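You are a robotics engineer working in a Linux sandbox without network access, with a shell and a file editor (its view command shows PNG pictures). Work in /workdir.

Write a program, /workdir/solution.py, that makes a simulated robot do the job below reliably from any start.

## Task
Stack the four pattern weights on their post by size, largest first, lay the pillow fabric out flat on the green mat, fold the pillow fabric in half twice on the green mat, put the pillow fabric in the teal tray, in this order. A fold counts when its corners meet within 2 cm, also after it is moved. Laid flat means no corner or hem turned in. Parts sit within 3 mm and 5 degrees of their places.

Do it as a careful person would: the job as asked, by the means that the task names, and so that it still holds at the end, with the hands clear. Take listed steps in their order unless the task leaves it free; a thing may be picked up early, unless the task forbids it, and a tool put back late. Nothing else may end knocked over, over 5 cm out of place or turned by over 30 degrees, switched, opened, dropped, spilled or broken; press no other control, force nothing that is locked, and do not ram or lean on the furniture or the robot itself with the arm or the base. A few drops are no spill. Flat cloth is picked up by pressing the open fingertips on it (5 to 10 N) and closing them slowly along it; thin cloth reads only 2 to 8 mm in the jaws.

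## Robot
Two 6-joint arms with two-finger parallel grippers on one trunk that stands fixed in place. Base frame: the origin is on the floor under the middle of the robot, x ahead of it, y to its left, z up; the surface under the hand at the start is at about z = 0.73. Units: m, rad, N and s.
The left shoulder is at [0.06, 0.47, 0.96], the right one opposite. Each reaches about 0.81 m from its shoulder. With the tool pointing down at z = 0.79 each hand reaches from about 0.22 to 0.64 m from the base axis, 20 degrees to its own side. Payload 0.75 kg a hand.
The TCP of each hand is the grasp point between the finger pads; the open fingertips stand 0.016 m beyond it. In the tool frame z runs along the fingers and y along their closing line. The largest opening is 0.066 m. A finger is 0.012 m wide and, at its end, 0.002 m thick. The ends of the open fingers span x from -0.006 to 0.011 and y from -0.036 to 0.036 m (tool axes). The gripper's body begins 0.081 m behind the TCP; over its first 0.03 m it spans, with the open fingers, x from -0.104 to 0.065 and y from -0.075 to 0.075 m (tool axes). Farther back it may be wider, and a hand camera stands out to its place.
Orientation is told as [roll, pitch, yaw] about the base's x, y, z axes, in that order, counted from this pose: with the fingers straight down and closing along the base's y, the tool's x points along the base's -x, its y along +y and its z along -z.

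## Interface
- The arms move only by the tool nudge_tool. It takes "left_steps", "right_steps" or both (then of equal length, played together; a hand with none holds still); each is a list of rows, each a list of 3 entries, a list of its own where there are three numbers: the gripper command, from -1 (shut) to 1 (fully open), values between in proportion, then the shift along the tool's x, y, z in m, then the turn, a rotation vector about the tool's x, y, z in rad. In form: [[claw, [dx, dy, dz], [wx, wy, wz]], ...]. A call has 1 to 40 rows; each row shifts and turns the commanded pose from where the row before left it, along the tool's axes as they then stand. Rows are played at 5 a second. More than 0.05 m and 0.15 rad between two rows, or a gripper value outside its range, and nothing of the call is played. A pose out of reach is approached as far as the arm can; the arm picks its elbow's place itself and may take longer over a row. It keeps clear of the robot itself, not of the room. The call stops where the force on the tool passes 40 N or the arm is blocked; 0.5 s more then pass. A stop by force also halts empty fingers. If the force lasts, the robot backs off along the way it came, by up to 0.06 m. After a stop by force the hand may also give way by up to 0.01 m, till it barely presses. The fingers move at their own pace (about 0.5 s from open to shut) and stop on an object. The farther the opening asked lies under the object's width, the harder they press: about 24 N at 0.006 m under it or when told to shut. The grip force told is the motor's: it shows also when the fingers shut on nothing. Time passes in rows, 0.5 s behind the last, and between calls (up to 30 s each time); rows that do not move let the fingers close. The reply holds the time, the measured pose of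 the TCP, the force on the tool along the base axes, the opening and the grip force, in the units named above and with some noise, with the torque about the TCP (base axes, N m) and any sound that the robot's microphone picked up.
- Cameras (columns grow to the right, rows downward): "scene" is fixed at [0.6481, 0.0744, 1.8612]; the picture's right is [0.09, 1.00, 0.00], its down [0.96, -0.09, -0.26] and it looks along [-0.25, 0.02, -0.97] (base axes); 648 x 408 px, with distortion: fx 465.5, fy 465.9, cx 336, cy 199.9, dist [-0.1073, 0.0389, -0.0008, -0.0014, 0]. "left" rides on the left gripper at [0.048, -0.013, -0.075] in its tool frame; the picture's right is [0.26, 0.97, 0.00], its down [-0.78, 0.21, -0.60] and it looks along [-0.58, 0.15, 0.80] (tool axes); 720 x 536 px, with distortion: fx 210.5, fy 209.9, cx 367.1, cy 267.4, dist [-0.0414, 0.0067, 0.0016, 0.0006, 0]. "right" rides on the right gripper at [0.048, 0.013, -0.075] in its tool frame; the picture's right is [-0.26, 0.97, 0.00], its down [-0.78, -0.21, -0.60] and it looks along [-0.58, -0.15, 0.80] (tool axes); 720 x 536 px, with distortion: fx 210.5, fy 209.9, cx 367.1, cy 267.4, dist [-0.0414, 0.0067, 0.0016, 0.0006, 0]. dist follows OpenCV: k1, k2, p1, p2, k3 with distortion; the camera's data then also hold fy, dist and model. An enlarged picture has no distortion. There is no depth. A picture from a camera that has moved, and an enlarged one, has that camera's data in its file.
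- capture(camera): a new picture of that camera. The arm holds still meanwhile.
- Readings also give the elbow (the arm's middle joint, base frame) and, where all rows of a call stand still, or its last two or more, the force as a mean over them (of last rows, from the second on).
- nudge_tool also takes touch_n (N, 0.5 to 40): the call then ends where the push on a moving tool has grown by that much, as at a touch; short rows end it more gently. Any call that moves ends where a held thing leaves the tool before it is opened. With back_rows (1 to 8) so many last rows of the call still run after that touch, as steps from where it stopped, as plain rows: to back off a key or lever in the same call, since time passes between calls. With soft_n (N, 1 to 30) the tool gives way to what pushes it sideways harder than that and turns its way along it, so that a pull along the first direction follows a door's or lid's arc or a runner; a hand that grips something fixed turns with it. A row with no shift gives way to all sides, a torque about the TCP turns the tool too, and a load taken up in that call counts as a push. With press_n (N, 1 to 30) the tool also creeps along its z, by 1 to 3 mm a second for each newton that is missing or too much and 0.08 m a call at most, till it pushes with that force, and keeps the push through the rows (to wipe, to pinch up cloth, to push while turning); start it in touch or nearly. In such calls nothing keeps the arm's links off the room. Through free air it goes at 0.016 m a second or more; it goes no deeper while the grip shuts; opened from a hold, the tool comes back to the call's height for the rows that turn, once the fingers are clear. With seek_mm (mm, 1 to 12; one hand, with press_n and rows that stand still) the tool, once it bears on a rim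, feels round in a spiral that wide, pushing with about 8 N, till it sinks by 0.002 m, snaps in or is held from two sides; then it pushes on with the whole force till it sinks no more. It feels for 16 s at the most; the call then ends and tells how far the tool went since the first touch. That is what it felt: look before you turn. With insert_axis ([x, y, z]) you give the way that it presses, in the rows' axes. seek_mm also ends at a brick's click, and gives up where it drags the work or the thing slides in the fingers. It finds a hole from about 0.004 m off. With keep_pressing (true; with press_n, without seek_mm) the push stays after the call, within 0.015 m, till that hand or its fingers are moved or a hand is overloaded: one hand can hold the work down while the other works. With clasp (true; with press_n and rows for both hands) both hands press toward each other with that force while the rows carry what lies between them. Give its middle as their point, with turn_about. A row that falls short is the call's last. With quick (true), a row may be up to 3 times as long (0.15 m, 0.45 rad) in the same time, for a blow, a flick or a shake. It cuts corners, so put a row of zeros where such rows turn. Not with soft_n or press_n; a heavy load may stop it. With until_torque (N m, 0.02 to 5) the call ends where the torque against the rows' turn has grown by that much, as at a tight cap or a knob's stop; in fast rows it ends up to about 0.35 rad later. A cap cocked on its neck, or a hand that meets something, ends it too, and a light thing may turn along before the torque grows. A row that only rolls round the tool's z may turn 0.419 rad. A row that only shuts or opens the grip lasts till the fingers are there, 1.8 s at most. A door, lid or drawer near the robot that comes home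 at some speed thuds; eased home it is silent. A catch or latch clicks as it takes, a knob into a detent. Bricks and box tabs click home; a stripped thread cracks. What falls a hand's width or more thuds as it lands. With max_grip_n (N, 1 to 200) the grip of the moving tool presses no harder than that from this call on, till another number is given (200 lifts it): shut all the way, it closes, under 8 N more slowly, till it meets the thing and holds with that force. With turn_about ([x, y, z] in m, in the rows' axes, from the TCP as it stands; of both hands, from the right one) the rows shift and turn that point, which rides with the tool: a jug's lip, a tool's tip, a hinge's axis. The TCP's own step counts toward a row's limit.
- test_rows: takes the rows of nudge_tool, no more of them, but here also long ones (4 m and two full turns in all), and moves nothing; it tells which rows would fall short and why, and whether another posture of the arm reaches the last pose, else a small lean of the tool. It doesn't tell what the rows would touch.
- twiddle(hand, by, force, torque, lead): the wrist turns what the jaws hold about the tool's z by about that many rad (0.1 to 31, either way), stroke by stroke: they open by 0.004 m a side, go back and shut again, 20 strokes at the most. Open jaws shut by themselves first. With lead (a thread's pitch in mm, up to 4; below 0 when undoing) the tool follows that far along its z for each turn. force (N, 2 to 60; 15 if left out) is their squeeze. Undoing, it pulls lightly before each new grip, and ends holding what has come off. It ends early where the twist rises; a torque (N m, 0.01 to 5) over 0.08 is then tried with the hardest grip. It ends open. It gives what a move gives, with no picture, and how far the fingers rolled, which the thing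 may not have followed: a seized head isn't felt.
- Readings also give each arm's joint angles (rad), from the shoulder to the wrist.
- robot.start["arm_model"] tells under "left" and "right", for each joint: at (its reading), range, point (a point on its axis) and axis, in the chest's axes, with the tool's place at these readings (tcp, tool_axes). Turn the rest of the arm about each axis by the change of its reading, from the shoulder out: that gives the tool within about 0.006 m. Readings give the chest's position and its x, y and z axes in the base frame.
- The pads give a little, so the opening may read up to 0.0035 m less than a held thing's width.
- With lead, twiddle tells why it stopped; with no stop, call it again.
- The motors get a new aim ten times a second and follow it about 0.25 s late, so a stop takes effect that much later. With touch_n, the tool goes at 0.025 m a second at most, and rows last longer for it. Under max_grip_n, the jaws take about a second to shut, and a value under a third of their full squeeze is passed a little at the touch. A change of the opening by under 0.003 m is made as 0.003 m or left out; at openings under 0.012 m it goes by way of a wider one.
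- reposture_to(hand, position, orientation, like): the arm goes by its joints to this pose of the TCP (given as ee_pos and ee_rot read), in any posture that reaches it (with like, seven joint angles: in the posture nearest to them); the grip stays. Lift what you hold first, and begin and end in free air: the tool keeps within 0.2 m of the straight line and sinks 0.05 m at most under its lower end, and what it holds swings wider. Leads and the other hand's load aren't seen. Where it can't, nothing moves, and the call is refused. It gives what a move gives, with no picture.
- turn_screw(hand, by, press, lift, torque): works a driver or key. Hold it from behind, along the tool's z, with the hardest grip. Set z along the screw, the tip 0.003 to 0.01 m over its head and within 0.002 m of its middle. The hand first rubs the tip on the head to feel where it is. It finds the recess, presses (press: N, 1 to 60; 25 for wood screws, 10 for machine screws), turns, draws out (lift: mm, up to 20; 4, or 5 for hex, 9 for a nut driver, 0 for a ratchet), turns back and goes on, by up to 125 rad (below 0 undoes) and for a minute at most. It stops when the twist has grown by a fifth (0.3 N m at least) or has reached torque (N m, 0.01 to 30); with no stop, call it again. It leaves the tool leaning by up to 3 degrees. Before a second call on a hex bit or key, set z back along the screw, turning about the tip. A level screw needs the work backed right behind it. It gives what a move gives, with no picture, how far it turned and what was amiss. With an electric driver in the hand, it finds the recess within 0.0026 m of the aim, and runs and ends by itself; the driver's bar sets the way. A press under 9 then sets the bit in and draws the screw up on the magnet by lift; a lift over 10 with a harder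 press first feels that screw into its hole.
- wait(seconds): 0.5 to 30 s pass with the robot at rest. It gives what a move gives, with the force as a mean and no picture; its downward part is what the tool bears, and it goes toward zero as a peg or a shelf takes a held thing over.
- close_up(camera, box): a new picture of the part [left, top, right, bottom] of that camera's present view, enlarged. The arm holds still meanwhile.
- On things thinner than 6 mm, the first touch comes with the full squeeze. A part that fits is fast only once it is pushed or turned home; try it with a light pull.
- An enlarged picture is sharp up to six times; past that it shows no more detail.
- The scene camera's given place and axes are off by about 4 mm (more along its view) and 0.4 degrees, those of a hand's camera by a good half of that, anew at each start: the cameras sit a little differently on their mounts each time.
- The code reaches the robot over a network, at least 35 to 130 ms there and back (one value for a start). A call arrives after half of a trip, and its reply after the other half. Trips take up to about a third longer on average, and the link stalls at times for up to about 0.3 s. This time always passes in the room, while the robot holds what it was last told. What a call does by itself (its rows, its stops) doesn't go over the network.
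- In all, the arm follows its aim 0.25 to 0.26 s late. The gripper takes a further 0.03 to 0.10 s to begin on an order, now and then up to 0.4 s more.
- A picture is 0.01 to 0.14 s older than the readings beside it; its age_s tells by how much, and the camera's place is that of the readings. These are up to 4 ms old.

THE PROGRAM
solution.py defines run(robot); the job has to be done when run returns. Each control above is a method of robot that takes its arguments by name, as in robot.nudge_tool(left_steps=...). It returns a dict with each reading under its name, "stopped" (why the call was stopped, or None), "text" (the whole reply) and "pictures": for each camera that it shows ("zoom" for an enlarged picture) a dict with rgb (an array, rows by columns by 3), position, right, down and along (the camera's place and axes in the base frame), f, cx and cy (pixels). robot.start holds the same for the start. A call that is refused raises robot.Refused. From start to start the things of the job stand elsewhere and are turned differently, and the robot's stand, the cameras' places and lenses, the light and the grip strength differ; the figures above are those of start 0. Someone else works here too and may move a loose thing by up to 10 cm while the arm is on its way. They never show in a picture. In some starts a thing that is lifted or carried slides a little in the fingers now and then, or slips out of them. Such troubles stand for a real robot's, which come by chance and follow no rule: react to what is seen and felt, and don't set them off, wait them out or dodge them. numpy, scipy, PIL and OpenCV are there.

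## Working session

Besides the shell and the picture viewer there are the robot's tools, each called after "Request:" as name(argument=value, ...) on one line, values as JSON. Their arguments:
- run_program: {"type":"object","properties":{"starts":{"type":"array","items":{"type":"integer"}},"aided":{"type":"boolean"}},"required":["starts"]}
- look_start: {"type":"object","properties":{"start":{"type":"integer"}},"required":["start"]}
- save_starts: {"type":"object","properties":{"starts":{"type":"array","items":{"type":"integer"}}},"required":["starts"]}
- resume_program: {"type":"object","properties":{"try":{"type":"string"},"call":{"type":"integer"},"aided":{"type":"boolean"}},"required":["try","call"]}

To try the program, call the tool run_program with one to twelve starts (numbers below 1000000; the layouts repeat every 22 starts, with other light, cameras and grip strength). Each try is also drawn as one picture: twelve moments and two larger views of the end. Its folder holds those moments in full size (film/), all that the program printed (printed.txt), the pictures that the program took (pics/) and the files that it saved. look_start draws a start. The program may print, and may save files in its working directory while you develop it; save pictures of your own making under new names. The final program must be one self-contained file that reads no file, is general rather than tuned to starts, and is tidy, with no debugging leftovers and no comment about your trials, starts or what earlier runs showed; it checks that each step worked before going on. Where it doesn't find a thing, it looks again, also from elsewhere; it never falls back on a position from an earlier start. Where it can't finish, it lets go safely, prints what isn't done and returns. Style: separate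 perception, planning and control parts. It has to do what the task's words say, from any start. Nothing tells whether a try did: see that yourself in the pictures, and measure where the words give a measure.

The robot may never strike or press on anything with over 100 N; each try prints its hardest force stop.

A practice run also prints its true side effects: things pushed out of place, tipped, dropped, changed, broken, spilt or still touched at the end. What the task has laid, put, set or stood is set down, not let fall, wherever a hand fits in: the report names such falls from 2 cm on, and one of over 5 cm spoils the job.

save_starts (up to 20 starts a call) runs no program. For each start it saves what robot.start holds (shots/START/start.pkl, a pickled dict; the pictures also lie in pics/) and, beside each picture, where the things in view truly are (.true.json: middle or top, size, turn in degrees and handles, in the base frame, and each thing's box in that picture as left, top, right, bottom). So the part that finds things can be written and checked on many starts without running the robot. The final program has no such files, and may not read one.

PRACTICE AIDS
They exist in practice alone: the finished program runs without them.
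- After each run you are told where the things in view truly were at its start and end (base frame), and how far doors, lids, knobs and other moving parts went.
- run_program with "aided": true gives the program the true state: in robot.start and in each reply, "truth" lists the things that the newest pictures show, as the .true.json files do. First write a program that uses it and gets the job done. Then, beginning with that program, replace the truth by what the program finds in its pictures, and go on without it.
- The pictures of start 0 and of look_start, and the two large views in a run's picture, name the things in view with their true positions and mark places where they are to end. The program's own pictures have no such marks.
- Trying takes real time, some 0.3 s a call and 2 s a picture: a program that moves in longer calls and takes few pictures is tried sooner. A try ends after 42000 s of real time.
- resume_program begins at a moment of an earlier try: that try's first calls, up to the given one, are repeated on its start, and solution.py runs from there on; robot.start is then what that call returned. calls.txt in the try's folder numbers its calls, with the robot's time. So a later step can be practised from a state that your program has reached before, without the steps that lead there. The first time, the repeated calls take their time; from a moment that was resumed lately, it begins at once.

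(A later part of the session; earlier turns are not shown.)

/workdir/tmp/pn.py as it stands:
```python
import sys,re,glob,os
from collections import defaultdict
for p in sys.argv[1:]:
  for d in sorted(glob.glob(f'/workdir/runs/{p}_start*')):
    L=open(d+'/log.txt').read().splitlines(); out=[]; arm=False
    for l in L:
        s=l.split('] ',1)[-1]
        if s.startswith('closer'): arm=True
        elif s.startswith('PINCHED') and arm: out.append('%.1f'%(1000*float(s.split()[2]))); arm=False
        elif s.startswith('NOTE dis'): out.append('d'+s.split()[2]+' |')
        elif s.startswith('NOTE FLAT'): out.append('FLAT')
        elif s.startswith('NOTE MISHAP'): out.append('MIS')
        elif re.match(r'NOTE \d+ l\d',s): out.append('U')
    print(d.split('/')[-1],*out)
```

```bash
cd /workdir; cat src/40_fabric_plan.py; cat src/00_head.py
```

```text
# How far inside the rim the fingertips are set down, how wide they open, and the angle from a tip's
# middle line to the pleat that they raise.
Bite = namedtuple("Bite", "margin opening slant")
HEAP_BITE = Bite(0.008, 0.05, 0.0)
# Where a hand has a corner, along and across the corner's middle line, and how it is turned from that line.
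Grip = namedtuple("Grip", "offset skew")
HANGING_GRIP = Grip(np.array([0.022, 0.0]), 0.0)
# How much fabric the jaws gather, how hard they press on it, how far they shut, and between which openings
# they then hold a clean pleat: a thinner one lacks a layer, and a thicker one is bunched.
Pleat = namedtuple("Pleat", "width push grip thickness")
CREASE_PLEAT = Pleat(PLEAT_WIDTH, 7.0, 0.001, (0.0013, 0.004))
END_PLEAT = Pleat(0.054, 8.0, FABRIC_GRIP, (0.00215, 0.0052))
PACKET_PLEAT = Pleat(0.038, 10.0, FABRIC_GRIP, (0.0028, 0.0058))
# At the strip's end: how far inside its open and its creased side the hands take it,
# and how far they lean away from each other.
END_INSET = {True: 0.014, False: 0.02}
END_LEAN = {"left": 0.3, "right": 0.45}
KINK_SPAN = 0.028  # how much of a corner the fingertips take between them to bend its kink back
# On the way into the tray a packet's upper half creeps back and outward; the second fold allows for this much of it.
CARRYING_CREEP = np.array([0.002, -0.002])


def hem_bite(hand, way):
    """The bite that gathers the end of a hem which both hands will hold, and will lay down going ahead (1) or back (-1)."""
    return Bite(0.01, PLEAT_WIDTH, -way * SIDE[hand] * np.pi / 4)


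def plan_pinch(arm, table, place, facing, opening, twist, lean=(0, 0)):
    """The pose that sets both fingertips on the fabric about a place, and what it costs."""
    pose, cost = hand_pose(arm, above(place, table.floor_at(place)), facing, table.obstacles, opening, twist,
                           level=True, inside=table.vessels.get(table.vessel_at(place)), lean=lean)
    return raised(pose, 0.001 + 0.004 * abs(pose.axes[2, 0])), cost


def plan_bite(arm, table, tip, bite, swing=0.0):
    """The pose in which to pinch a tip that will then be turned by some angle, and what it costs."""
    edges = heading(bearing(tip.inward) + np.array([-np.pi / 4, np.pi / 4]))
    outward = bearing(arm.outward(tip.place))
    facing = heading(outward + min((wrapped(bearing(tip.inward) + bite.slant + half - outward) for half in (0, np.pi)),
                                   key=lambda twist: max(1.3 * abs(twist), abs(twist + swing))))
    for freedom in (1.5, 0.2):
        place = tip.place + (bite.margin + bite.opening / 2 * np.abs(edges @ leftward(facing))) @ edges
        pose, cost = plan_pinch(arm, table, place, facing, bite.opening, freedom)
        facing = facing_of(pose)
    return pose, cost


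def grip_on(corner, pose):
    return Grip(np.array([corner.inward, leftward(corner.inward)]) @ (pose.point[:2] - corner.place),
                bearing(facing_of(pose)) - bearing(corner.inward))


def plan_release(arm, table, grip, corner):
    """The pose in which a hand has a held corner in a given place."""
    place = corner.place + grip.offset @ [corner.inward, leftward(corner.inward)]
    return plan_pinch(arm, table, place, heading(bearing(corner.inward) + grip.skew), PLEAT_WIDTH, 0.8)[0]


def plan_scoop(arm, table, seen, side, width):
    """The pose with one fingertip on the mat before the packet's closed end, and the other on its four layers.
    These hold together best away from its open side, which is given."""
    ahead, way = seen.box.axes.T
    end = seen.nearest(seen.rim_toward(way) - 0.02 * SIDE[side] * ahead)
    point, axes = plan_pinch(arm, table, end + (0.005 - width / 2) * way, ahead, width, 0.0)[0]
    return Pose(point, turn(-0.06 * np.r_[ahead, 0]) @ axes)


def plan_tray_entry(tray, side):
    """The poses through which the hand draws the packet over the tray's nearer end wall and onto its floor.

    Its open side, which is given, keeps away from the side wall. The fingers end up leaning, so that they clear
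    the far wall and the held end falls outward."""
    ahead = tray.axes[:, 0]
    return [Pose(above(tray.place((-0.02 * SIDE[side], past - tray.size[1] / 2)), height), turn(lean * np.r_[ahead, 0]) @ hand_axes(ahead))
            for past, height, lean in ((-0.05, 0.09, 0.0), (0.04, 0.1, 0.0), (0.15, 0.09, 0.2), (0.205, 0.03, 0.35), (0.207, 0.013, 0.35))]


def plan_heap_grip(arms, table, seen, tried):
    """The hand and the place on its rim by which to lift a heap of fabric, away from places tried in vain.

    In the basket the fingers have most room at the middle of a side. Fabric that lies folded is pinched well inside
    its rim and along its length, so that the fingertips gather the uppermost layer alone."""
    tips = seen.corners() + seen.tips()
    if table.vessel_at(seen.middle) == "basket":
        floor = table.vessels["basket"].outline.grown(-0.012)
        tips = [Tip(floor.place(side * floor.size / 2 + aside * leftward(side)), -floor.axes @ side, np.pi + 3 * abs(aside))
                for side, aside in product(heading(np.arange(4) * np.pi / 2), (-0.035, -0.012, 0.012, 0.035))]
    elif seen.is_folded():
        across, along = seen.box.axes.T[np.argsort(seen.box.size)]
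        tips = [Tip(seen.middle + end * (seen.box.size.max() / 2 - 0.09) * along + (aside - 0.036) * inward, inward, np.pi / 2)
                for end, inward, aside in product((-1, 1), (across, -across), (-0.025, 0.0, 0.025))]

    def cost(option):
        hand, tip = option
        return (0.03 * plan_bite(arms[hand], table, tip, HEAP_BITE)[1] + 0.5 * abs(tip.angle - np.pi / 2)
                + 2 * abs(table.mat.local(tip.place)[1]) + 0.8 * tip.place[0]
                + 0.2 * sum(length(tip.place - place) < 0.015 for place in tried))

    return min(product(HANDS, tips), key=cost)


def crowding(table, spot):
    """By how much the flat fabric on a spot would come too near to what stands around."""
    rim = np.linspace(spot.corners, np.roll(spot.corners, 1, axis=0), 16)
    return max(0.015 - clearance(table.obstacles, above(rim)).min(), 0)


def plan_spot(table):
    """Where the flat fabric is to lie: on the mat, near the robot, and clear of what stands around."""
    mat, tall = table.mat, [thing for thing in table.obstacles if thing.height > 0.02]

    def cost(spot):
        elbow_room = clearance(tall, above(spot.corners))
        return (30 * crowding(table, spot) + 30 * max(0.015 - mat.depth(spot.corners).min(), 0)
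                + 30 * np.sum(np.maximum(0.09 - elbow_room, 0) ** 2) + abs(spot.middle[0] - 0.46) + 3 * spot.yaw ** 2
                + 0.5 * abs(mat.local(spot.middle)[1]))

    return min((Rectangle(mat.place((x, y)), FABRIC_SIZE, mat.yaw + yaw) for x, y, yaw in product(
        np.arange(-0.04, 0.041, 0.01), np.arange(-0.05, 0.051, 0.005), np.arange(-0.2, 0.21, 0.04))), key=cost)


def next_corner(arms, table, seen, points, keepers):
    """Once the fabric has been trailed away from the robot by two points, of which the keepers' are corners: the hand
    that is to keep its corner, at best the last one, and the corner that shares a long hem with that, or None if it is hidden."""
    def chord(keeper, tip):
        return length(above(tip.place) - points[keeper])

    options = [(keeper, tip) for keeper, tip in product(keepers, seen.tips())
               if tip.angle < 2.1 and tip.place[0] < seen.rim[:, 0].min() + 0.08
               and max(0.29, chord(OTHER[keeper], tip) - 0.02) < chord(keeper, tip) < 0.45
               and plan_bite(arms[OTHER[keeper]], table, tip, hem_bite(OTHER[keeper], -1))[1] < 10]
    return min(options, key=lambda option: abs(chord(*option) - HEM_SPAN - 0.03) + 0.05 * (option[0] != keepers[-1]),
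               default=(keepers[0], None))


def plan_relay(arms, table, seen, ways):
    """By which hem to lay spread fabric down again, far (1) or near (-1), after some ways have been tried in vain:
    the better one, unless that does not help; None if it had better be unfurled afresh."""
    options = [way for way in (-1, 1) if seen.is_spread() and len(ways) < 5 and all(
        plan_bite(arms[hand], table, corner, hem_bite(hand, way))[1] < 10 for hand, corner in seen.hem(way).items())]
    return min(options, key=lambda way: seen.disorder(way) + 0.02 * ways.count(way), default=None)


def plan_stretch(seen, line):
    """The strokes, by hand, that draw the fabric taut between a right and a left corner."""
    right, left = (seen.corners()[index] for index in line)
    pull = unit(left.place - right.place) * np.clip(seen.shortfall(line) / 2 + 0.004, 0.005, 0.04)
    return {hand: (corner.place + 0.035 * corner.inward, SIDE[hand] * pull) for hand, corner in zip(HANDS, (left, right))}


def plan_stroke(arm, table, place, shift):
    """The pose in which shut fingertips begin a stroke, and what it costs."""
    floor, inside = table.floor_at(place), table.vessels.get(table.vessel_at(place))
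    pose, cost = max((hand_pose(arm, above(end, floor), None, table.obstacles, STROKING_JAWS, 1.5, inside=inside)
                      for end in (place, place + shift)), key=lambda option: option[1])
    return Pose(above(place, floor + 0.002), pose.axes), cost


def plan_rub(arms, table, seen, index):
    """How to roll a turned-in corner open: the hand that rubs outward over it, its shift, and where both hands
    begin, as the other one holds the fabric down; None if they cannot get there."""
    hand, corner, outward = HANDS[index < 2], seen.corners()[index].place, seen.box.diagonals[index]
    plans = {OTHER[hand]: plan_stroke(arms[OTHER[hand]], table, corner - 0.28 * outward, np.zeros(2)),
             hand: plan_stroke(arms[hand], table, corner - 0.035 * outward, 0.065 * outward)}
    if max(cost for _, cost in plans.values()) < 10:
        return hand, 0.065 * outward, {side: pose for side, (pose, _) in plans.items()}
    return None


def plan_end_look(arm, seen, hand):
    """The pose from which a hand's camera looks aslant at the corners on the other hand's side."""
    facing = -SIDE[hand] * seen.box.axes[:, 1]
    return hand_pose(arm, above(seen.middle + 0.03 * facing - [0.03, 0], 0.14), facing, lean=0.7 * facing)[0]


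def plan_flattening(arm, table, seen, index):
    """The poses through which fingertips stroke a standing corner down, till they lie on either side of its kink;
    None if they cannot get there."""
    meeting, axes = seen.hems_meeting(index)
    inward = unit(axes.sum(0))
    facing = leftward(inward) * np.sign(leftward(inward) @ arm.outward(meeting))
    pose, cost = plan_pinch(arm, table, meeting + (0.007 + KINK_SPAN / 2) * inward, facing, KINK_SPAN, 0.3)
    return [raised(shifted(pose, way * inward), height) for way, height in ((0.016, 0.02), (0.014, 0.004), (0.0, 0.0))] if cost < 10 else None


def plan_crease_grips(arms, table, seen):
    """The poses that pinch the flat fabric near the middles of its short hems; None if they are out of reach."""
    middles = np.array([corner.place for corner in seen.corners()])[np.array([(2, 3), (0, 1)])].mean(1)
    grips = {}
    for hand, middle in zip(HANDS, middles):
        inward = SIDE[hand] * unit(middles[1] - middles[0])
        end = next(place for place in middle + np.arange(-0.03, 0.2, 0.001)[:, None] * inward if seen.depth(place) > 0)
        grips[hand], cost = plan_pinch(arms[hand], table, end + 0.03 * inward, inward, CREASE_PLEAT.width, 0.0)
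        log('cost', cost, grips[hand].point, grips[hand].axes[:, 2])  #dev
        if cost > 10:
            return None
    return grips


def plan_trail(grips, ahead):
    """The poses through which two hands lift the fabric by its crease, and trail it down toward the robot:
    so far that both halves are drawn straight."""
    middle = (grips["left"].point + grips["right"].point) / 2
    stations = [(0.0, 0.17), (0.135, 0.165), (0.125, 0.154), (0.035, 0.124), (-0.01, 0.08), (-0.06, 0.02), (-0.12, 0.008)]
    paths = {hand: [] for hand in HANDS}
    for (way, height), (hand, grip) in product(stations, grips.items()):
        place = middle[:2] + way * ahead
        tilt = turn(-np.clip(3 * (place[0] - 0.47), 0, 0.7) * np.r_[leftward(ahead), 0])
        paths[hand].append(Pose(above(place, height) + grip.point - middle, tilt @ grip.axes))
    return {hand: path[:2] for hand, path in paths.items()}, {hand: path[2:] for hand, path in paths.items()}


def turning_stages(table, lying, goal):
    """The places through which folded fabric is slid and turned to a goal, giving way sideways to what stands around."""
    stages = []
    for share in np.linspace(0, 1, 12):
        stage = Rectangle((1 - share) * lying.middle + share * goal.middle, lying.size, (1 - share) * lying.yaw + share * goal.yaw)
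        room = min(share, 1 - share) * 0.2
        stages.append(min((stage._replace(middle=stage.middle + [0, aside]) for aside in np.linspace(-room, room, 21)),
                          key=lambda option: 30 * crowding(table, option) + length(option.middle - stage.middle)))
    return stages


def plan_strip_turn(arms, table, lying, side):
    """The poses through which shut fingertips turn the strip, till the end that lay on one side points at the robot."""
    goal = Rectangle(np.array([0.504, 0.005 + table.mat.middle[1] / 4]), None, SIDE[side] * 1.59)
    paths = {hand: [] for hand in HANDS}
    for stage, hand in product(turning_stages(table, lying, goal), HANDS):
        place = stage.place((0.0, SIDE[hand] * (0.135 if hand == side else 0.083)))
        facing = heading(stage.yaw - goal.yaw / 2 - 0.75 * SIDE[hand])
        pose, _ = hand_pose(arms[hand], above(place, 0.002), facing, table.obstacles, STROKING_JAWS, lean=0.3 * arms[hand].outward(place))
        paths[hand].append(raised(pose, 0.005 * length(pose.axes[2, :2])))
    return paths


def plan_end_grips(seen, side):
    """The poses with one fingertip on the mat before the strip's near end and the other on both its layers,
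    and the way along the strip. Its open side is given."""
    corners = seen.hem(-1)
    across = unit(corners["left"].place - corners["right"].place)
    ahead, grips = -leftward(across), {}
    for hand, corner in corners.items():
        inward = -SIDE[hand] * across
        place = corner.place + END_INSET[hand == side] * inward
        edge = (seen.nearest(place + 0.004 * inward - 0.005 * ahead) - place) @ ahead
        grips[hand] = Pose(above(place + (edge + END_PLEAT.width / 2 - 0.006) * ahead, 0.0045),
                           turn(-0.05 * np.r_[across, 0]) @ hand_axes(across, END_LEAN[hand], inward))
    return grips, ahead


def plan_end_carry(arms, table, grips, middle, ahead, stations):
    """The poses through which both hands carry the strip's end. A station tells how far the end goes ahead of
    a place, how high it is, and how far the fingers point back, so that the end will fall forward."""
    across, half = leftward(ahead), 0.505 * length(grips["left"].point - grips["right"].point)
    paths = {hand: [] for hand in HANDS}
    for (way, height, tilt), hand in product(stations, HANDS):
        point = above(middle + way * ahead + SIDE[hand] * half * across, height)
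        options = [Pose(point, turn(back * np.r_[across, 0]) @ hand_axes(across, END_LEAN[hand] + more, -SIDE[hand] * across))
                   for back in np.arange(tilt, -0.31, -0.05) for more in (0.0, 0.07, 0.14)]
        paths[hand].append(next((pose for pose in options if arms[hand].overreach(*pose) < -0.004), options[-1]))
    return paths


def plan_end_place(lower, points, side, overhang, thickness):
    """From the strip's far half and the hands that hold its near end: its loose corner, and the middle of the place
    where that end belongs. The less its lower layer stood out, and the thicker the pleat is at the creased side,
    the farther the end will spring."""
    corners = {hand: lower.tip_toward(np.array([1.0, SIDE[hand]])).place for hand in HANDS}
    ahead = unit(sum(corners[hand] - points[hand][:2] for hand in HANDS))
    corner = LooseCorner(corners[side], np.array([-ahead, -SIDE[side] * leftward(ahead)]))
    spring = 0.7 * np.clip(0.01 - overhang, -0.006, 0.004) + 2.5 * max(thickness - 0.003, 0.0)
    middle = np.array([spring, END_INSET[True] + 0.5 * length(points["left"] - points["right"])])
    return corner, corner.place + (middle - CARRYING_CREEP) @ corner.axes


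def over_corner(corner, inward, height):
    """An upright hand at some way inside a packet's loose corner, with its jaws closing along the long hems."""
    return Pose(above(corner.place + inward @ corner.axes, height), hand_axes(-leftward(corner.axes[0])))


def plan_end_press(arm, corner):
    """The way by which shut fingertips come down from behind on the packet's open end, near its loose corner."""
    points = [above(corner.place + (back, 0.011) @ corner.axes, height)
              for back, height in ((0.05, 0.04), (0.045, 0.02), (0.016, 0.016), (0.016, 0.005))]
    return [Pose(point, reaching(arm, points[-1], -leftward(corner.axes[0])).axes) for point in points]


def plan_tug(packet, corner):
    """The poses that pin the packet's inner layer, where it stands out at the closed end, and that bear on the uppermost one."""
    along, inward = corner.axes
    places = {"left": packet.tip_toward(0.6 * along - inward).place + [-0.014, 0.008] @ corner.axes,
              "right": corner.place + [0.07, 0.016] @ corner.axes}
    return {hand: Pose(above(place, 0.003), hand_axes(-leftward(along), 0.33, -SIDE[hand] * along)) for hand, place in places.items()}


def plan_pin(corner):
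    """The pose in which shut fingertips hold all layers down behind a packet's loose corner, clear of the other hand."""
    along = corner.axes[0]
    return Pose(above(corner.place + (0.06, 0.03) @ corner.axes, 0.003), hand_axes(-leftward(along), 0.45, along))


def plan_corner_looks(corner):
    """Two poses from which a hand's camera looks down on a loose corner, past the walls of a tray."""
    return [shifted(over_corner(corner, (back, 0.025), 0.1), -0.05 * leftward(corner.axes[0])) for back in (0.02, 0.11)]


def plan_packet_turn(arm, table, lying):
    """The poses through which the left hand's open fingertips turn the packet, till it lies before the tray
    with its closed end toward that."""
    tray, mat = table.vessels["teal tray"].outline, table.mat
    place = mat.place(np.clip(mat.local(tray.place((0.0, -0.34))), (-0.115, -0.13), (0.05, 0.13)))
    return [plan_pinch(arm, table, stage.middle, heading(stage.yaw - 0.2), FULL_OPENING, 0.0)[0]
            for stage in turning_stages(table, lying, Rectangle(place, None, tray.yaw - np.pi / 2))]


def held_across(spot, ahead, span, height):
    """Both hands' points when they hold an edge across a spot, some way ahead of its middle."""
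    return {hand: above(spot.place((ahead, SIDE[hand] * span / 2)), height) for hand in HANDS}


def landing(drop, height):
    """For fabric that hangs down by a drop: how far short of its place and how high the held edge
    goes on the way down, so that the rest trails out behind it."""
    return [(drop + 0.05, drop + 0.04), (drop + 0.05, drop + 0.015), (0.78 * drop, 0.78 * drop),
            (0.03, 0.02 + height), (0.0, height)]


def plan_carry(arms, table, facings, stations):
    """Each holding hand's poses through stations, which tell the fingertips' points by hand.

    Two hands that hold the fabric up lean away from each other, so that they keep clear of it."""
    paths = {hand: [] for hand in stations[0]}
    for station in stations:
        middle = np.mean(list(station.values()), axis=0)
        for hand, point in station.items():
            lean = unit((middle - point)[:2]) * max(point[2] - TABLE_Z, 1.2 - 7 * length((middle - point)[:2]))
            outward = bearing(arms[hand].outward(point))
            facing = heading(outward + np.clip(wrapped(bearing(facings[hand]) - outward), -2.4, 2.4))
            paths[hand].append(hand_pose(arms[hand], point, facing, table.obstacles, 0.03, 0.3, lean=lean,
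                                         inside=table.vessels.get(table.vessel_at(point)))[0])
    return paths


"""Stack the pattern weights on their post, then spread, fold and put away the pillow fabric.

Parts, in order: geometry, perception (pictures to places), planning (places to
hand poses), control (hand poses to robot calls) and the job that ties them up.

All places are told in the base frame as pinned to the cutting mat: its inch grid
is the target against which the scene camera and both arms are calibrated.
"""
import re
from collections import namedtuple
from itertools import product

import cv2
import numpy as np
from scipy import ndimage
from scipy.interpolate import interp1d
from scipy.optimize import least_squares, minimize
from scipy.spatial.transform import Rotation

STEPS = ("stack the weights on their post", "lay the fabric out flat", "fold it in half twice", "put it in the teal tray")
FABRIC_ROUNDS = 60
PATIENCE = 9000.0  # the time after which no further round is begun
HANDS = ("left", "right")
OTHER = {"left": "right", "right": "left"}
SIDE = {"left": 1.0, "right": -1.0}
TABLE_Z = 0.73
GRID_PITCH = 0.0254
MAT_SIZE = np.array([0.42, 0.52])
MAT_WARMTH = -0.22  # the logarithm of its red over its blue, in white light
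FULL_OPENING = 0.066
FINGERTIP = np.array([0.003, 0.0, 0.0155])  # from the TCP, in tool axes
FABRIC_SIZE = np.array([0.31, 0.435])
STRIP_SIZE = FABRIC_SIZE * [0.5, 1]  # folded once
PACKET_SIZE = FABRIC_SIZE / 2  # folded twice
CORNERS_MEET = 0.0185  # the 2 cm that a fold may be off, less what measuring it may miss
LOWEST_CORNER = np.array([0.008, 0.005])  # the first fold hides it so far inside the next one, along and across
WEIGHT_DIAMETERS = (0.058, 0.050, 0.042, 0.034)
WEIGHT_THICKNESS = 0.014
WEIGHT_HOLE = 0.011
WEIGHT_UNDER_TIPS = 0.0025  # how far a held weight stands out below the fingertips
POST_BASE_DIAMETER = 0.09
POST_BASE_HEIGHT = 0.012
POST_HEIGHT = 0.084
TRAVEL_HEIGHT = 0.125
PINCH_PUSH = 4.5
FABRIC_GRIP = 0.002  # the opening that holds the fabric without creasing it for good
AIR_GRIP = 0.0008  # the opening that holds a single corner
ONE_LAYER = 0.00275  # the widest opening at which that grip has a pleat of a single layer
STROKING_JAWS = 0.006
PLEAT_WIDTH = 0.048  # how much of a hem a pinch gathers
HEM_SPAN = 0.35  # between two hands that hold a long hem taut by its gathered ends
TOOL_DOWN = np.diag([-1.0, 1.0, -1.0])
UP = np.array([0.0, 0.0, 1.0])


class StepFailed(Exception):
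    """A step of the job cannot be completed."""


class Mishap(StepFailed):
    """The fabric has not gone as meant, and has to be taken up afresh."""


# ======================================================================== geometry

Pose = namedtuple("Pose", "point axes")


def turn(vector):
    """Rotation matrix of a rotation vector."""
    return cv2.Rodrigues(np.asarray(vector, float))[0]


def turn_vector(matrix):
    return Rotation.from_matrix(matrix).as_rotvec()


def length(vectors):
    return np.linalg.norm(vectors, axis=-1)


def unit(vectors):
    return np.asarray(vectors) / np.maximum(length(vectors), 1e-9)[..., None]


def bearing(vector):
    return float(np.arctan2(vector[1], vector[0]))


def wrapped(angle):
    return (angle + np.pi) % (2 * np.pi) - np.pi


def heading(angle):
    return np.stack([np.cos(angle), np.sin(angle)], -1)


def leftward(vector):
    """A plane vector turned by a quarter turn."""
    return np.array([-vector[1], vector[0]])


def above(places, height=0.0):
    """Points at a height over the table."""
    places = np.asarray(places, float)[..., :2]
    return np.concatenate([places, np.full_like(places[..., :1], TABLE_Z + height)], -1)


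def blend(first, second, share):
    swing = turn_vector(first.axes.T @ second.axes)
    return Pose(first.point + share * (second.point - first.point), first.axes @ turn(share * swing))


class Rectangle(namedtuple("Rectangle", "middle size yaw")):
    """A rectangle on the table; its first axis is the one nearer to the base's x."""

    @classmethod
    def around(cls, places):
        middle, size, degrees = cv2.minAreaRect(np.float32(places[:, :2] * 1000))
        quarters = round(degrees / 90)
        size = size[::-1] if quarters % 2 else size
        return cls(np.array(middle) / 1000, np.array(size) / 1000, np.radians(degrees - 90 * quarters))

    @property
    def axes(self):
        return np.array([heading(self.yaw), leftward(heading(self.yaw))]).T

    @property
    def corners(self):
        return self.place(np.array([[-1, -1], [1, -1], [1, 1], [-1, 1]]) * self.size / 2)

    @property
    def diagonals(self):
        """The directions in which the corners point."""
        return heading(self.yaw + np.pi / 4 * np.array([-3, -1, 1, 3]))

    def grown(self, margin):
        return self._replace(size=self.size + 2 * margin)

    def place(self, local):
        return self.middle + np.asarray(local) @ self.axes.T

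    def local(self, places):
        return (np.asarray(places)[..., :2] - self.middle) @ self.axes

    def depth(self, places):
        """How far places lie inside the outline; negative outside."""
        return (self.size / 2 - np.abs(self.local(places))).min(-1)


WORK_AREA = Rectangle(np.array([0.5, 0.0]), np.array([0.66, 1.3]), 0.0)
```

```bash
cd /workdir; python3 tmp/pn.py 169; for s in 240 241 242 243 244 245 246 247 248 249 250 251; do echo "== $s"; grep -E "NOTE (FLAT|MISHAP|FAILED|DONE|gap|layers|ruck|fit)|force on the tool" runs/169_start$s/log.txt | cut -c1-150 | awk 'BEGIN{p=""} { if ($0 ~ /layers/) {n++} else { if (n) print "   layers x" n; n=0; print } } END{ if (n) print "   layers x" n }' | head -30; done
```

```text
169_start240 U 2.3 d0 | 2.3 2.3 d0 | FLAT MIS 10.6 9.1 9.5 3.4 9.1 3.4 3.4 4.6 MIS 3.4 4.2 4.9 3.8 9.9 3.8 8.4 3.4 MIS
169_start241 U 2.3 d294 | U 2.3 d60 | U 1.2 d291 | U MIS 2.3 U U U U MIS 2.3 U 2.0 d0 | FLAT MIS
169_start242 U 2.1 d154 | U U 2.4 d60 | U MIS 2.4 U U 2.4 d60 | FLAT MIS
169_start243 U 2.1 d0 | 2.4 1.8 d0 | FLAT MIS 2.1 U U 1.8 d0 | FLAT MIS
169_start244 U 2.0 d30 | 2.0 2.0 d0 | FLAT
169_start245 U 2.2 d126 | U 3.4 U 3.2 U 2.2 d119 | MIS 2.3 U U 2.2 d0 | 2.3 7.9 d4 |
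169_start246 U 2.0 d0 | FLAT MIS 3.2 3.2 3.2 4.0 4.1 3.1 4.1 3.4 MIS 2.3 U 2.5 d280 | U 2.3 d182 |
169_start247 U 2.4 d0 | FLAT MIS 3.5 3.2 3.8 3.8 7.3 9.7 9.7 3.5 MIS 3.0 3.2 4.1 9.2 8.1 3.5 3.2 3.5 MIS 3.5 3.2 3.5 3.2 3.2 7.6 3.2 8.6 MIS
169_start248 U 2.5 d0 | 2.5 2.2 d0 | 2.2 2.5 d69 | 2.2 2.2 d0 | 2.2 2.2 d0 | FLAT MIS
169_start249 U 2.2 d72 | 2.4 2.0 d30 | 2.4 3.1 d76 | 2.4 2.0 d293 | MIS 2.4 U MIS 3.1 2.9 3.3 2.2 U 2.2 d60 |
169_start250 U U 2.4 d60 | 2.2 2.4 d0 | FLAT MIS 2.2 U 2.4 d0 | 2.2 1.9 d244 | MIS
169_start251 U 2.6 d0 | 2.2 2.6 d60 | 2.2 2.6 d0 | FLAT MIS 2.2 U 2.2 d71 | U
== 240
[148 212s 591r] NOTE FLAT 212 -1.0
[220 329s 903r] NOTE ruck 0.64 0.77
[220 329s 903r] NOTE MISHAP the packet's corners do not lie open on each other
   layers x8
[340 489s 1228r] NOTE MISHAP the fabric does not lie flat
   layers x8
[460 648s 1640r] NOTE MISHAP the fabric does not lie flat
[464 651s 1646r] NOTE FAILED time
== 241
[248 353s 1060r] NOTE MISHAP the fabric shows no long hem
[377 570s 1754r] NOTE MISHAP the fabric shows no long hem
[548 827s 2306r] NOTE FLAT 827 -1.0
[620 949s 2551r] NOTE ruck 0.95 0.78
[620 949s 2551r] NOTE fit 0.93 [8.  0.2 0.1 0.1]
[620 949s 2551r] NOTE gap 29 [11,20,17] true 30 [[12,21,17],[10,0,1],[0,-2,1],[6,9,5]]
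[636 970s 2581r] NOTE ruck 0.94 0.75
[636 970s 2581r] NOTE fit 0.94 [5.  0.1 0.1 0.1]
[636 970s 2581r] NOTE gap 25 [3,21,11] true 26 [[5,21,11],[10,1,1],[0,-2,1],[7,8,4]]
[650 990s 2610r] NOTE ruck 0.94 0.75
[650 990s 2611r] NOTE fit 0.95 [ 6.5  0.1 -0.1 -0.1]
[650 990s 2611r] NOTE gap 21 [2,19,4] true 20 [[3,18,3],[10,2,1],[-1,-1,1],[6,12,4]]
[650 990s 2611r] NOTE MISHAP the fabric's corners do not meet
[654 994s 2617r] NOTE FAILED time
== 242
[299 394s 1137r] NOTE MISHAP the fabric shows no long hem
[480 681s 1834r] NOTE FLAT 681 1.0
[525 750s 2009r]    >> nudge_tool ['stopped in row 4 (left hand): the force on the tool passed its limit at 52 N (the readings are from after the stop
[525 750s 2009r] STOP stopped in row 4 (left hand): the force on the tool passed its limit at 52 N (the readings are from after the stop); the command
[535 761s 2039r]    >> nudge_tool ['stopped in row 4 (left hand): the force on the tool passed its limit at 47 N (the readings are from after the stop
[535 761s 2039r] STOP stopped in row 4 (left hand): the force on the tool passed its limit at 47 N (the readings are from after the stop); the command
[545 772s 2068r]    >> nudge_tool ['stopped in row 4 (left hand): the force on the tool passed its limit at 48 N (the readings are from after the stop
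[545 772s 2068r] STOP stopped in row 4 (left hand): the force on the tool passed its limit at 48 N (the readings are from after the stop); the command
   layers x1
[562 800s 2145r] NOTE FAILED time
== 243
[170 236s 706r] NOTE FLAT 236 1.0
[245 355s 977r] NOTE ruck 0.94 0.62
[245 355s 977r] NOTE fit 0.91 [ 9.9 -0.3  0.3 -0.3]
[245 355s 977r] NOTE gap 7 [7,2,2] true 9 [[7,3,3],[5,4,1],[0,-2,2],[2,2,3]]
[261 378s 1006r] NOTE ruck 0.95 0.64
[261 378s 1007r] NOTE fit 0.91 [ 3.7 -0.   0.1  0.1]
[261 378s 1007r] NOTE gap 9 [4,4,8] true 8 [[4,6,4],[6,3,1],[0,-1,2],[2,3,3]]
[275 404s 1055r] NOTE ruck 0.95 0.64
[275 404s 1055r] NOTE fit 0.76 [12.6 -0.4  0.7 -0.2]
[275 404s 1055r] NOTE MISHAP the packet's corners do not lie open on each other
[459 650s 1701r] NOTE FLAT 650 -1.0
[532 765s 2010r] NOTE ruck 0.92 0.73
[532 765s 2010r] NOTE fit 0.93 [ 6.4 -0.2  0.6  0.2]
[532 765s 2010r] NOTE gap 36 [30,-1,20] true 33 [[0,0,5],[14,7,6],[31,-2,17],[19,-4,1]]
[548 788s 2044r] NOTE ruck 0.91 0.67
[548 788s 2045r] NOTE fit 0.92 [ 5.6 -0.1  0.6  0.3]
[548 788s 2045r] NOTE gap 31 [23,0,22] true 25 [[1,-1,3],[13,7,4],[22,0,16],[20,-3,1]]
[564 810s 2080r] NOTE ruck 0.91 0.68
[564 810s 2081r] NOTE fit 0.92 [ 6.  -0.1  0.7  0.1]
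[564 810s 2081r] NOTE gap 29 [22,-1,20] true 26 [[0,-1,3],[12,7,4],[23,-2,16],[20,-4,1]]
[580 832s 2113r] NOTE ruck 0.9 0.67
[580 832s 2113r] NOTE fit 0.92 [ 6.9 -0.1  0.7  0. ]
[580 832s 2113r] NOTE gap 28 [22,-3,18] true 25 [[1,-1,3],[12,7,4],[23,-3,15],[20,-4,1]]
[594 851s 2155r] NOTE ruck 0.95 0.67
[594 851s 2156r] NOTE fit 0.94 [ 7.3 -0.   0.2  0. ]
[594 851s 2156r] NOTE gap 21 [18,-3,11] true 21 [[0,-2,2],[10,7,3],[21,-3,8],[21,-3,1]]
[608 870s 2190r] NOTE ruck 0.95 0.68
[608 870s 2191r] NOTE fit 0.94 [ 9.3 -0.2  0.3 -0.2]
[608 870s 2191r] NOTE gap 22 [20,-4,8] true 22 [[1,-1,3],[10,7,3],[23,-4,5],[21,-2,1]]
[608 870s 2191r] NOTE MISHAP the fabric's corners do not meet
== 244
[208 292s 720r] NOTE FLAT 292 -1.0
[279 404s 974r] NOTE ruck 0.95 0.82
[279 404s 974r] NOTE fit 0.91 [ 3.7 -0.   0.9 -0.4]
[279 404s 974r] NOTE gap 21 [13,12,13] true 30 [[19,12,19],[7,8,1],[-1,-1,1],[10,10,12]]
[295 427s 1003r] NOTE ruck 0.93 0.74
[295 427s 1003r] NOTE fit 0.93 [ 5.9 -0.1  0.8 -0.1]
[295 427s 1003r] NOTE gap 23 [9,14,17] true 24 [[11,13,17],[7,8,1],[0,-1,1],[11,10,12]]
[310 448s 1029r] NOTE ruck 0.94 0.74
[310 448s 1030r] NOTE fit 0.92 [ 4.4 -0.1  0.8 -0.2]
[310 448s 1030r] NOTE gap 20 [7,13,14] true 24 [[11,13,17],[7,8,1],[0,-1,1],[10,10,12]]
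[324 466s 1062r] NOTE ruck 0.92 0.75
[324 466s 1062r] NOTE fit 0.94 [11.5 -0.1 -0.2  0.2]
[324 466s 1062r] NOTE gap 14 [2,11,10] true 15 [[2,12,8],[6,8,1],[0,-1,1],[7,8,7]]
[348 501s 1130r] NOTE ruck 0.92 0.74
[348 501s 1130r] NOTE fit 0.94 [10.9 -0.1 -0.2 -0.1]
[348 501s 1130r] NOTE gap 12 [4,11,3] true 15 [[3,11,8],[6,8,1],[-1,-1,1],[7,9,7]]
[372 540s 1239r] NOTE ruck 0.93 0.75
[372 540s 1239r] NOTE fit 0.95 [ 8.9  0.2 -0.3  0.2]
[372 540s 1239r] NOTE gap 15 [13,4,13] true 17 [[13,5,14],[1,7,5],[0,-1,5],[12,8,13]]
[386 559s 1279r] NOTE ruck 0.95 0.75
[386 559s 1279r] NOTE fit 0.94 [ 9.6 -0.1  0.2  0.2]
[386 559s 1279r] NOTE gap 17 [13,3,16] true 16 [[14,4,14],[1,8,5],[0,-1,6],[11,8,13]]
[401 578s 1318r] NOTE ruck 0.94 0.74
[401 578s 1318r] NOTE fit 0.95 [ 8.6  0.1 -0.1  0.3]
[401 578s 1318r] NOTE gap 15 [10,3,15] true 15 [[12,4,14],[1,8,5],[0,0,6],[11,8,12]]
[401 578s 1318r] NOTE DONE 578
== 245
   layers x2
[224 327s 1033r] NOTE MISHAP the fabric shows no long hem
[462 685s 1872r] NOTE FAILED time
== 246
[132 191s 561r] NOTE FLAT 191 -1.0
[189 285s 822r]    >> nudge_tool ['stopped in row 6 (right hand): the force on the tool passed its limit at 53 N (the readings are from after the stop
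[189 285s 822r] STOP stopped in row 6 (right hand): the force on the tool passed its limit at 53 N (the readings are from after the stop); the command
   layers x9
[322 483s 1238r] NOTE MISHAP the fabric does not lie flat
[476 714s 2007r] NOTE FAILED time
== 247
[127 171s 472r] NOTE FLAT 171 -1.0
[146 196s 558r] NOTE MISHAP the fabric's corners do not meet
   layers x8
[260 348s 914r] NOTE MISHAP the fabric does not lie flat
   layers x8
[375 501s 1196r] NOTE MISHAP the fabric does not lie flat
   layers x8
[488 656s 1549r] NOTE MISHAP the fabric does not lie flat
[492 659s 1555r] NOTE FAILED time
== 248
[310 466s 1097r] NOTE FLAT 466 -1.0
[388 594s 1367r] NOTE ruck 0.94 0.8
[388 594s 1368r] NOTE fit 0.85 [ 0.4 -0.1  1.1 -0.1]
[388 594s 1368r] NOTE gap 35 [30,4,19] true 28 [[26,3,11],[6,0,1],[0,-4,1],[9,4,5]]
[404 618s 1404r] NOTE ruck 0.91 0.77
[404 618s 1405r] NOTE fit 0.88 [ 3.  -0.   1.1 -0.6]
[404 618s 1405r] NOTE gap 18 [3,10,15] true 16 [[2,11,9],[9,0,1],[1,-3,2],[10,4,3]]
[418 643s 1461r] NOTE ruck 0.91 0.78
[418 643s 1462r] NOTE fit 0.88 [10.8 -0.2  0.6  0.1]
[418 643s 1462r] NOTE gap 22 [8,7,21] true 20 [[10,6,7],[8,1,1],[0,-2,2],[16,2,12]]
[434 666s 1507r] NOTE ruck 0.92 0.8
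[434 666s 1508r] NOTE fit 0.88 [ 3.8  0.   0.4 -0.1]
[434 666s 1508r] NOTE gap 12 [3,6,11] true 15 [[7,4,3],[8,1,1],[-1,-2,2],[13,1,5]]
[448 686s 1538r] NOTE ruck 0.92 0.79
[448 686s 1538r] NOTE fit 0.89 [ 9.3 -0.1  0.2  0.1]
[448 686s 1538r] NOTE gap 14 [5,5,13] true 19 [[7,4,6],[9,1,1],[0,-3,2],[17,-1,10]]
[472 727s 1673r] NOTE ruck 0.94 0.76
[472 727s 1673r] NOTE fit 0.93 [10.1  0.1  0.  -0.3]
[472 727s 1673r] NOTE gap 40 [33,-19,7] true 44 [[37,-20,6],[0,4,5],[0,-3,6],[19,-4,9]]
[472 727s 1673r] NOTE MISHAP the fabric's corners have parted in the tray
[476 731s 1679r] NOTE FAILED time
== 249
[257 387s 987r] NOTE MISHAP a corner has slipped out
[394 566s 1407r] NOTE MISHAP no corner of the fabric hangs free
   layers x3
[613 894s 2182r] NOTE FAILED time
== 250
[227 323s 874r] NOTE FLAT 323 -1.0
[298 440s 1098r] NOTE ruck 0.95 0.86
[298 440s 1098r] NOTE fit 0.94 [ 9.9 -0.1 -0.1  0.2]
[298 440s 1098r] NOTE gap 20 [18,1,9] true 19 [[19,-2,4],[11,-3,1],[7,-6,2],[0,0,4]]
[313 462s 1129r] NOTE ruck 0.96 0.86
[313 462s 1129r] NOTE fit 0.95 [ 9.2  0.  -0.2  0.2]
[313 462s 1129r] NOTE gap 14 [3,6,8] true 12 [[3,4,4],[12,-2,1],[5,-5,2],[0,-1,3]]
[327 497s 1195r] NOTE ruck 0.95 0.84
[327 497s 1195r] NOTE fit 0.75 [13.9  0.   1.4  0.1]
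[327 497s 1195r] NOTE MISHAP the packet's corners do not lie open on each other
[449 675s 1655r] NOTE MISHAP a corner has slipped out
[458 686s 1681r] NOTE FAILED time
== 251
[277 398s 959r] NOTE FLAT 398 -1.0
[347 516s 1176r] NOTE ruck 0.71 0.83
[347 516s 1176r] NOTE fit 0.78 [15.7 -1.2  0.7  0.3]
[347 516s 1176r] NOTE MISHAP the packet's corners do not lie open on each other
[493 727s 1782r] NOTE FAILED time
```

```bash
cd /workdir; sed -n '/NOTE MISHAP/,$p' runs/169_start247/log.txt | head -60 | cut -c1-170; R=0.15 python3 tmp/hv.py 169 4 247:146-176
```

```text
[146 196s 558r] NOTE MISHAP the fabric's corners do not meet
[148 198s 559r] post [ 0.5709 -0.2767] 0.72 ('off', [-2.3, -2.6], 0.772)
[148 198s 560r] teal tray [0.3868 0.4125] 0.84 ('off', [2.5, -1.4], 0.75)
[148 198s 560r] basket [0.6809 0.4301] 0.67 ('off', [-0.4, -3.7], 0.76)
[148 198s 561r] weight tray [ 0.3722 -0.3502] 0.76 ('off', [-4.1, 0.9], 0.736)
[150 198s 563r]    fabric [[0.467, -0.226, 0.731], [0.436, 0.212, 0.731], [0.438, 0.233, 0.731], [0.502, -0.201, 0.731]] open 0.54 top 0.755 {}
[150 198s 563r]    seen 0.0729 Rectangle(middle=array([ 0.4022, -0.0007]), size=array([0.1771, 0.4568]), yaw=np.float64(0.15071146523613538))
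[152 204s 568r] closer [-20.  -4.   0.] 0.0
[154 207s 572r]    left [0.3326 0.1342 0.7319] err [-1.4 -1.4  3.5] [-0.1 -0.  -0.3] F [-4.5, 3.8, 11.5] o 0.0483 q [ 0.87  0.66  1.7  -0.    0.82  1.  ]
[156 210s 587r] PINCHED left 0.0035
[157 210s 588r] NOTE layers
[162 216s 599r] post [ 0.5709 -0.2766] 0.72 ('off', [-2.4, -2.5], 0.772)
[162 216s 599r] teal tray [0.3868 0.4125] 0.84 ('off', [2.5, -1.3], 0.75)
[162 216s 600r] basket [0.6807 0.4302] 0.67 ('off', [-0.6, -3.6], 0.76)
[162 216s 600r] weight tray [ 0.3722 -0.3502] 0.76 ('off', [-4.1, 0.9], 0.736)
[164 216s 602r]    fabric [[0.458, -0.203, 0.731], [0.424, 0.228, 0.731], [0.421, 0.25, 0.731], [0.493, -0.177, 0.731]] open 0.52 top 0.756 {}
[164 216s 602r]    seen 0.0703 Rectangle(middle=array([0.3945, 0.0198]), size=array([0.1785, 0.4526]), yaw=np.float64(0.14855580278128436))
[166 223s 607r] closer [0. 0. 0.] 0.0
[168 226s 612r]    left [0.3752 0.1515 0.7318] err [ 2.9 -2.   3.5] [-0.3 -0.5  0.1] F [-2.6, 1.5, 10.9] o 0.0508 q [ 0.78  0.69  1.63 -0.01  0.85  0.91]
[170 230s 630r] PINCHED left 0.0032
[171 230s 631r] NOTE layers
[176 236s 644r] post [ 0.5709 -0.2765] 0.71 ('off', [-2.4, -2.4], 0.772)
[176 236s 644r] teal tray [0.3868 0.4124] 0.84 ('off', [2.5, -1.4], 0.75)
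[176 236s 645r] basket [0.6816 0.4302] 0.68 ('off', [0.3, -3.7], 0.76)
[176 236s 645r] weight tray [ 0.3722 -0.3502] 0.76 ('off', [-4.1, 0.9], 0.736)
[178 236s 647r]    fabric [[0.459, -0.184, 0.731], [0.426, 0.221, 0.731], [0.406, 0.246, 0.738], [0.495, -0.157, 0.731]] open 0.49 top 0.76 {}
[178 236s 647r]    seen 0.0673 Rectangle(middle=array([0.3944, 0.03  ]), size=array([0.1793, 0.4344]), yaw=np.float64(0.123044433948277))
[180 242s 651r] closer [0. 0. 0.] 0.0
[182 246s 658r]    left [0.403  0.1556 0.7318] err [ 2.2 -1.4  3.8] [-0.2 -0.5  0.3] F [-3.1, 3.8, 12.4] o 0.0491 q [ 0.73  0.74  1.54 -0.01  0.9   0.85]
[184 249s 677r] PINCHED left 0.0038
[185 249s 678r] NOTE layers
[190 255s 691r] post [ 0.5709 -0.2765] 0.71 ('off', [-2.4, -2.4], 0.772)
[190 255s 691r] teal tray [0.3867 0.4125] 0.84 ('off', [2.4, -1.3], 0.75)
[190 255s 692r] basket [0.6821 0.43  ] 0.67 ('off', [0.8, -3.8], 0.76)
[190 255s 692r] weight tray [ 0.3722 -0.3502] 0.76 ('off', [-4.1, 0.9], 0.736)
[192 255s 694r]    fabric [[0.462, -0.168, 0.731], [0.438, 0.213, 0.731], [0.437, 0.244, 0.731], [0.497, -0.14, 0.731]] open 0.49 top 0.762 {}
[192 255s 694r]    seen 0.0666 Rectangle(middle=array([0.3936, 0.0434]), size=array([0.1794, 0.4294]), yaw=np.float64(0.10858546659996429))
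[194 261s 698r] closer [-12.  17.   0.] 0.0
[196 264s 704r]    right [ 0.371  -0.067   0.7327] err [2.2 2.4 5.3] [ 0.5 -0.4 -0.4] F [-1.3, -2.6, 12.9] o 0.0497 q [ 0.93  0.82  1.36 -0.03  0.92  0.83]
[197 265s 707r]    right [ 0.3708 -0.0673  0.7328] err [2.  2.1 3.7] [ 0.5 -0.4 -0.4] F [-2.1, -2.9, 8.9] o 0.0497 q [ 0.93  0.82  1.36 -0.03  0.92  0.83]
[199 267s 721r] PINCHED right 0.0038
[200 267s 721r] NOTE layers
[205 273s 735r] post [ 0.5709 -0.2767] 0.71 ('off', [-2.4, -2.6], 0.772)
[205 273s 735r] teal tray [0.3868 0.4125] 0.84 ('off', [2.5, -1.4], 0.75)
[205 273s 736r] basket [0.6812 0.4301] 0.67 ('off', [-0.1, -3.8], 0.76)
[205 273s 736r] weight tray [ 0.3722 -0.3502] 0.76 ('off', [-4.1, 0.9], 0.736)
[207 273s 738r]    fabric [[0.463, -0.164, 0.731], [0.438, 0.214, 0.731], [0.438, 0.244, 0.731], [0.492, -0.135, 0.731]] open 0.48 top 0.757 {}
[207 273s 738r]    seen 0.0652 Rectangle(middle=array([0.3898, 0.0432]), size=array([0.1762, 0.4209]), yaw=np.float64(0.08432944532579303))
[209 279s 741r] closer [0. 0. 0.] 0.0
[211 282s 749r]    right [ 0.4011 -0.0732  0.7324] err [3.5 3.9 5.1] [ 0.6 -0.8 -0.3] F [-1.9, -2.6, 12.3] o 0.0483 q [ 0.88  0.87  1.28 -0.04  0.96  0.81]
[213 285s 761r] PINCHED right 0.0073
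[214 285s 762r] NOTE layers
[219 291s 776r] post [ 0.571  -0.2767] 0.72 ('off', [-2.3, -2.6], 0.772)
[219 291s 776r] teal tray [0.3867 0.4125] 0.84 ('off', [2.4, -1.4], 0.75)
[219 291s 776r] basket [0.681 0.43 ] 0.68 ('off', [-0.3, -3.8], 0.76)
[219 291s 777r] weight tray [ 0.3722 -0.3502] 0.76 ('off', [-4.1, 0.9], 0.736)
[221 291s 778r]    fabric [[0.446, -0.178, 0.731], [0.436, 0.215, 0.731], [0.438, 0.241, 0.731], [0.472, -0.166, 0.731]] open 0.49 top 0.768 {}
[221 291s 779r]    seen 0.066 Rectangle(middle=array([0.3858, 0.0327]), size=array([0.1779, 0.4221]), yaw=np.float64(0.08624724588340793))
[223 297s 783r] closer [0. 0. 0.] 0.0
[225 300s 788r]    left [0.349  0.1553 0.7317] err [-0.3 -1.2  3.3] [-0.2 -0.1  0.2] F [-1.2, 2.3, 11.5] o 0.0486 q [ 0.81  0.65  1.73 -0.    0.8   0.88]
```

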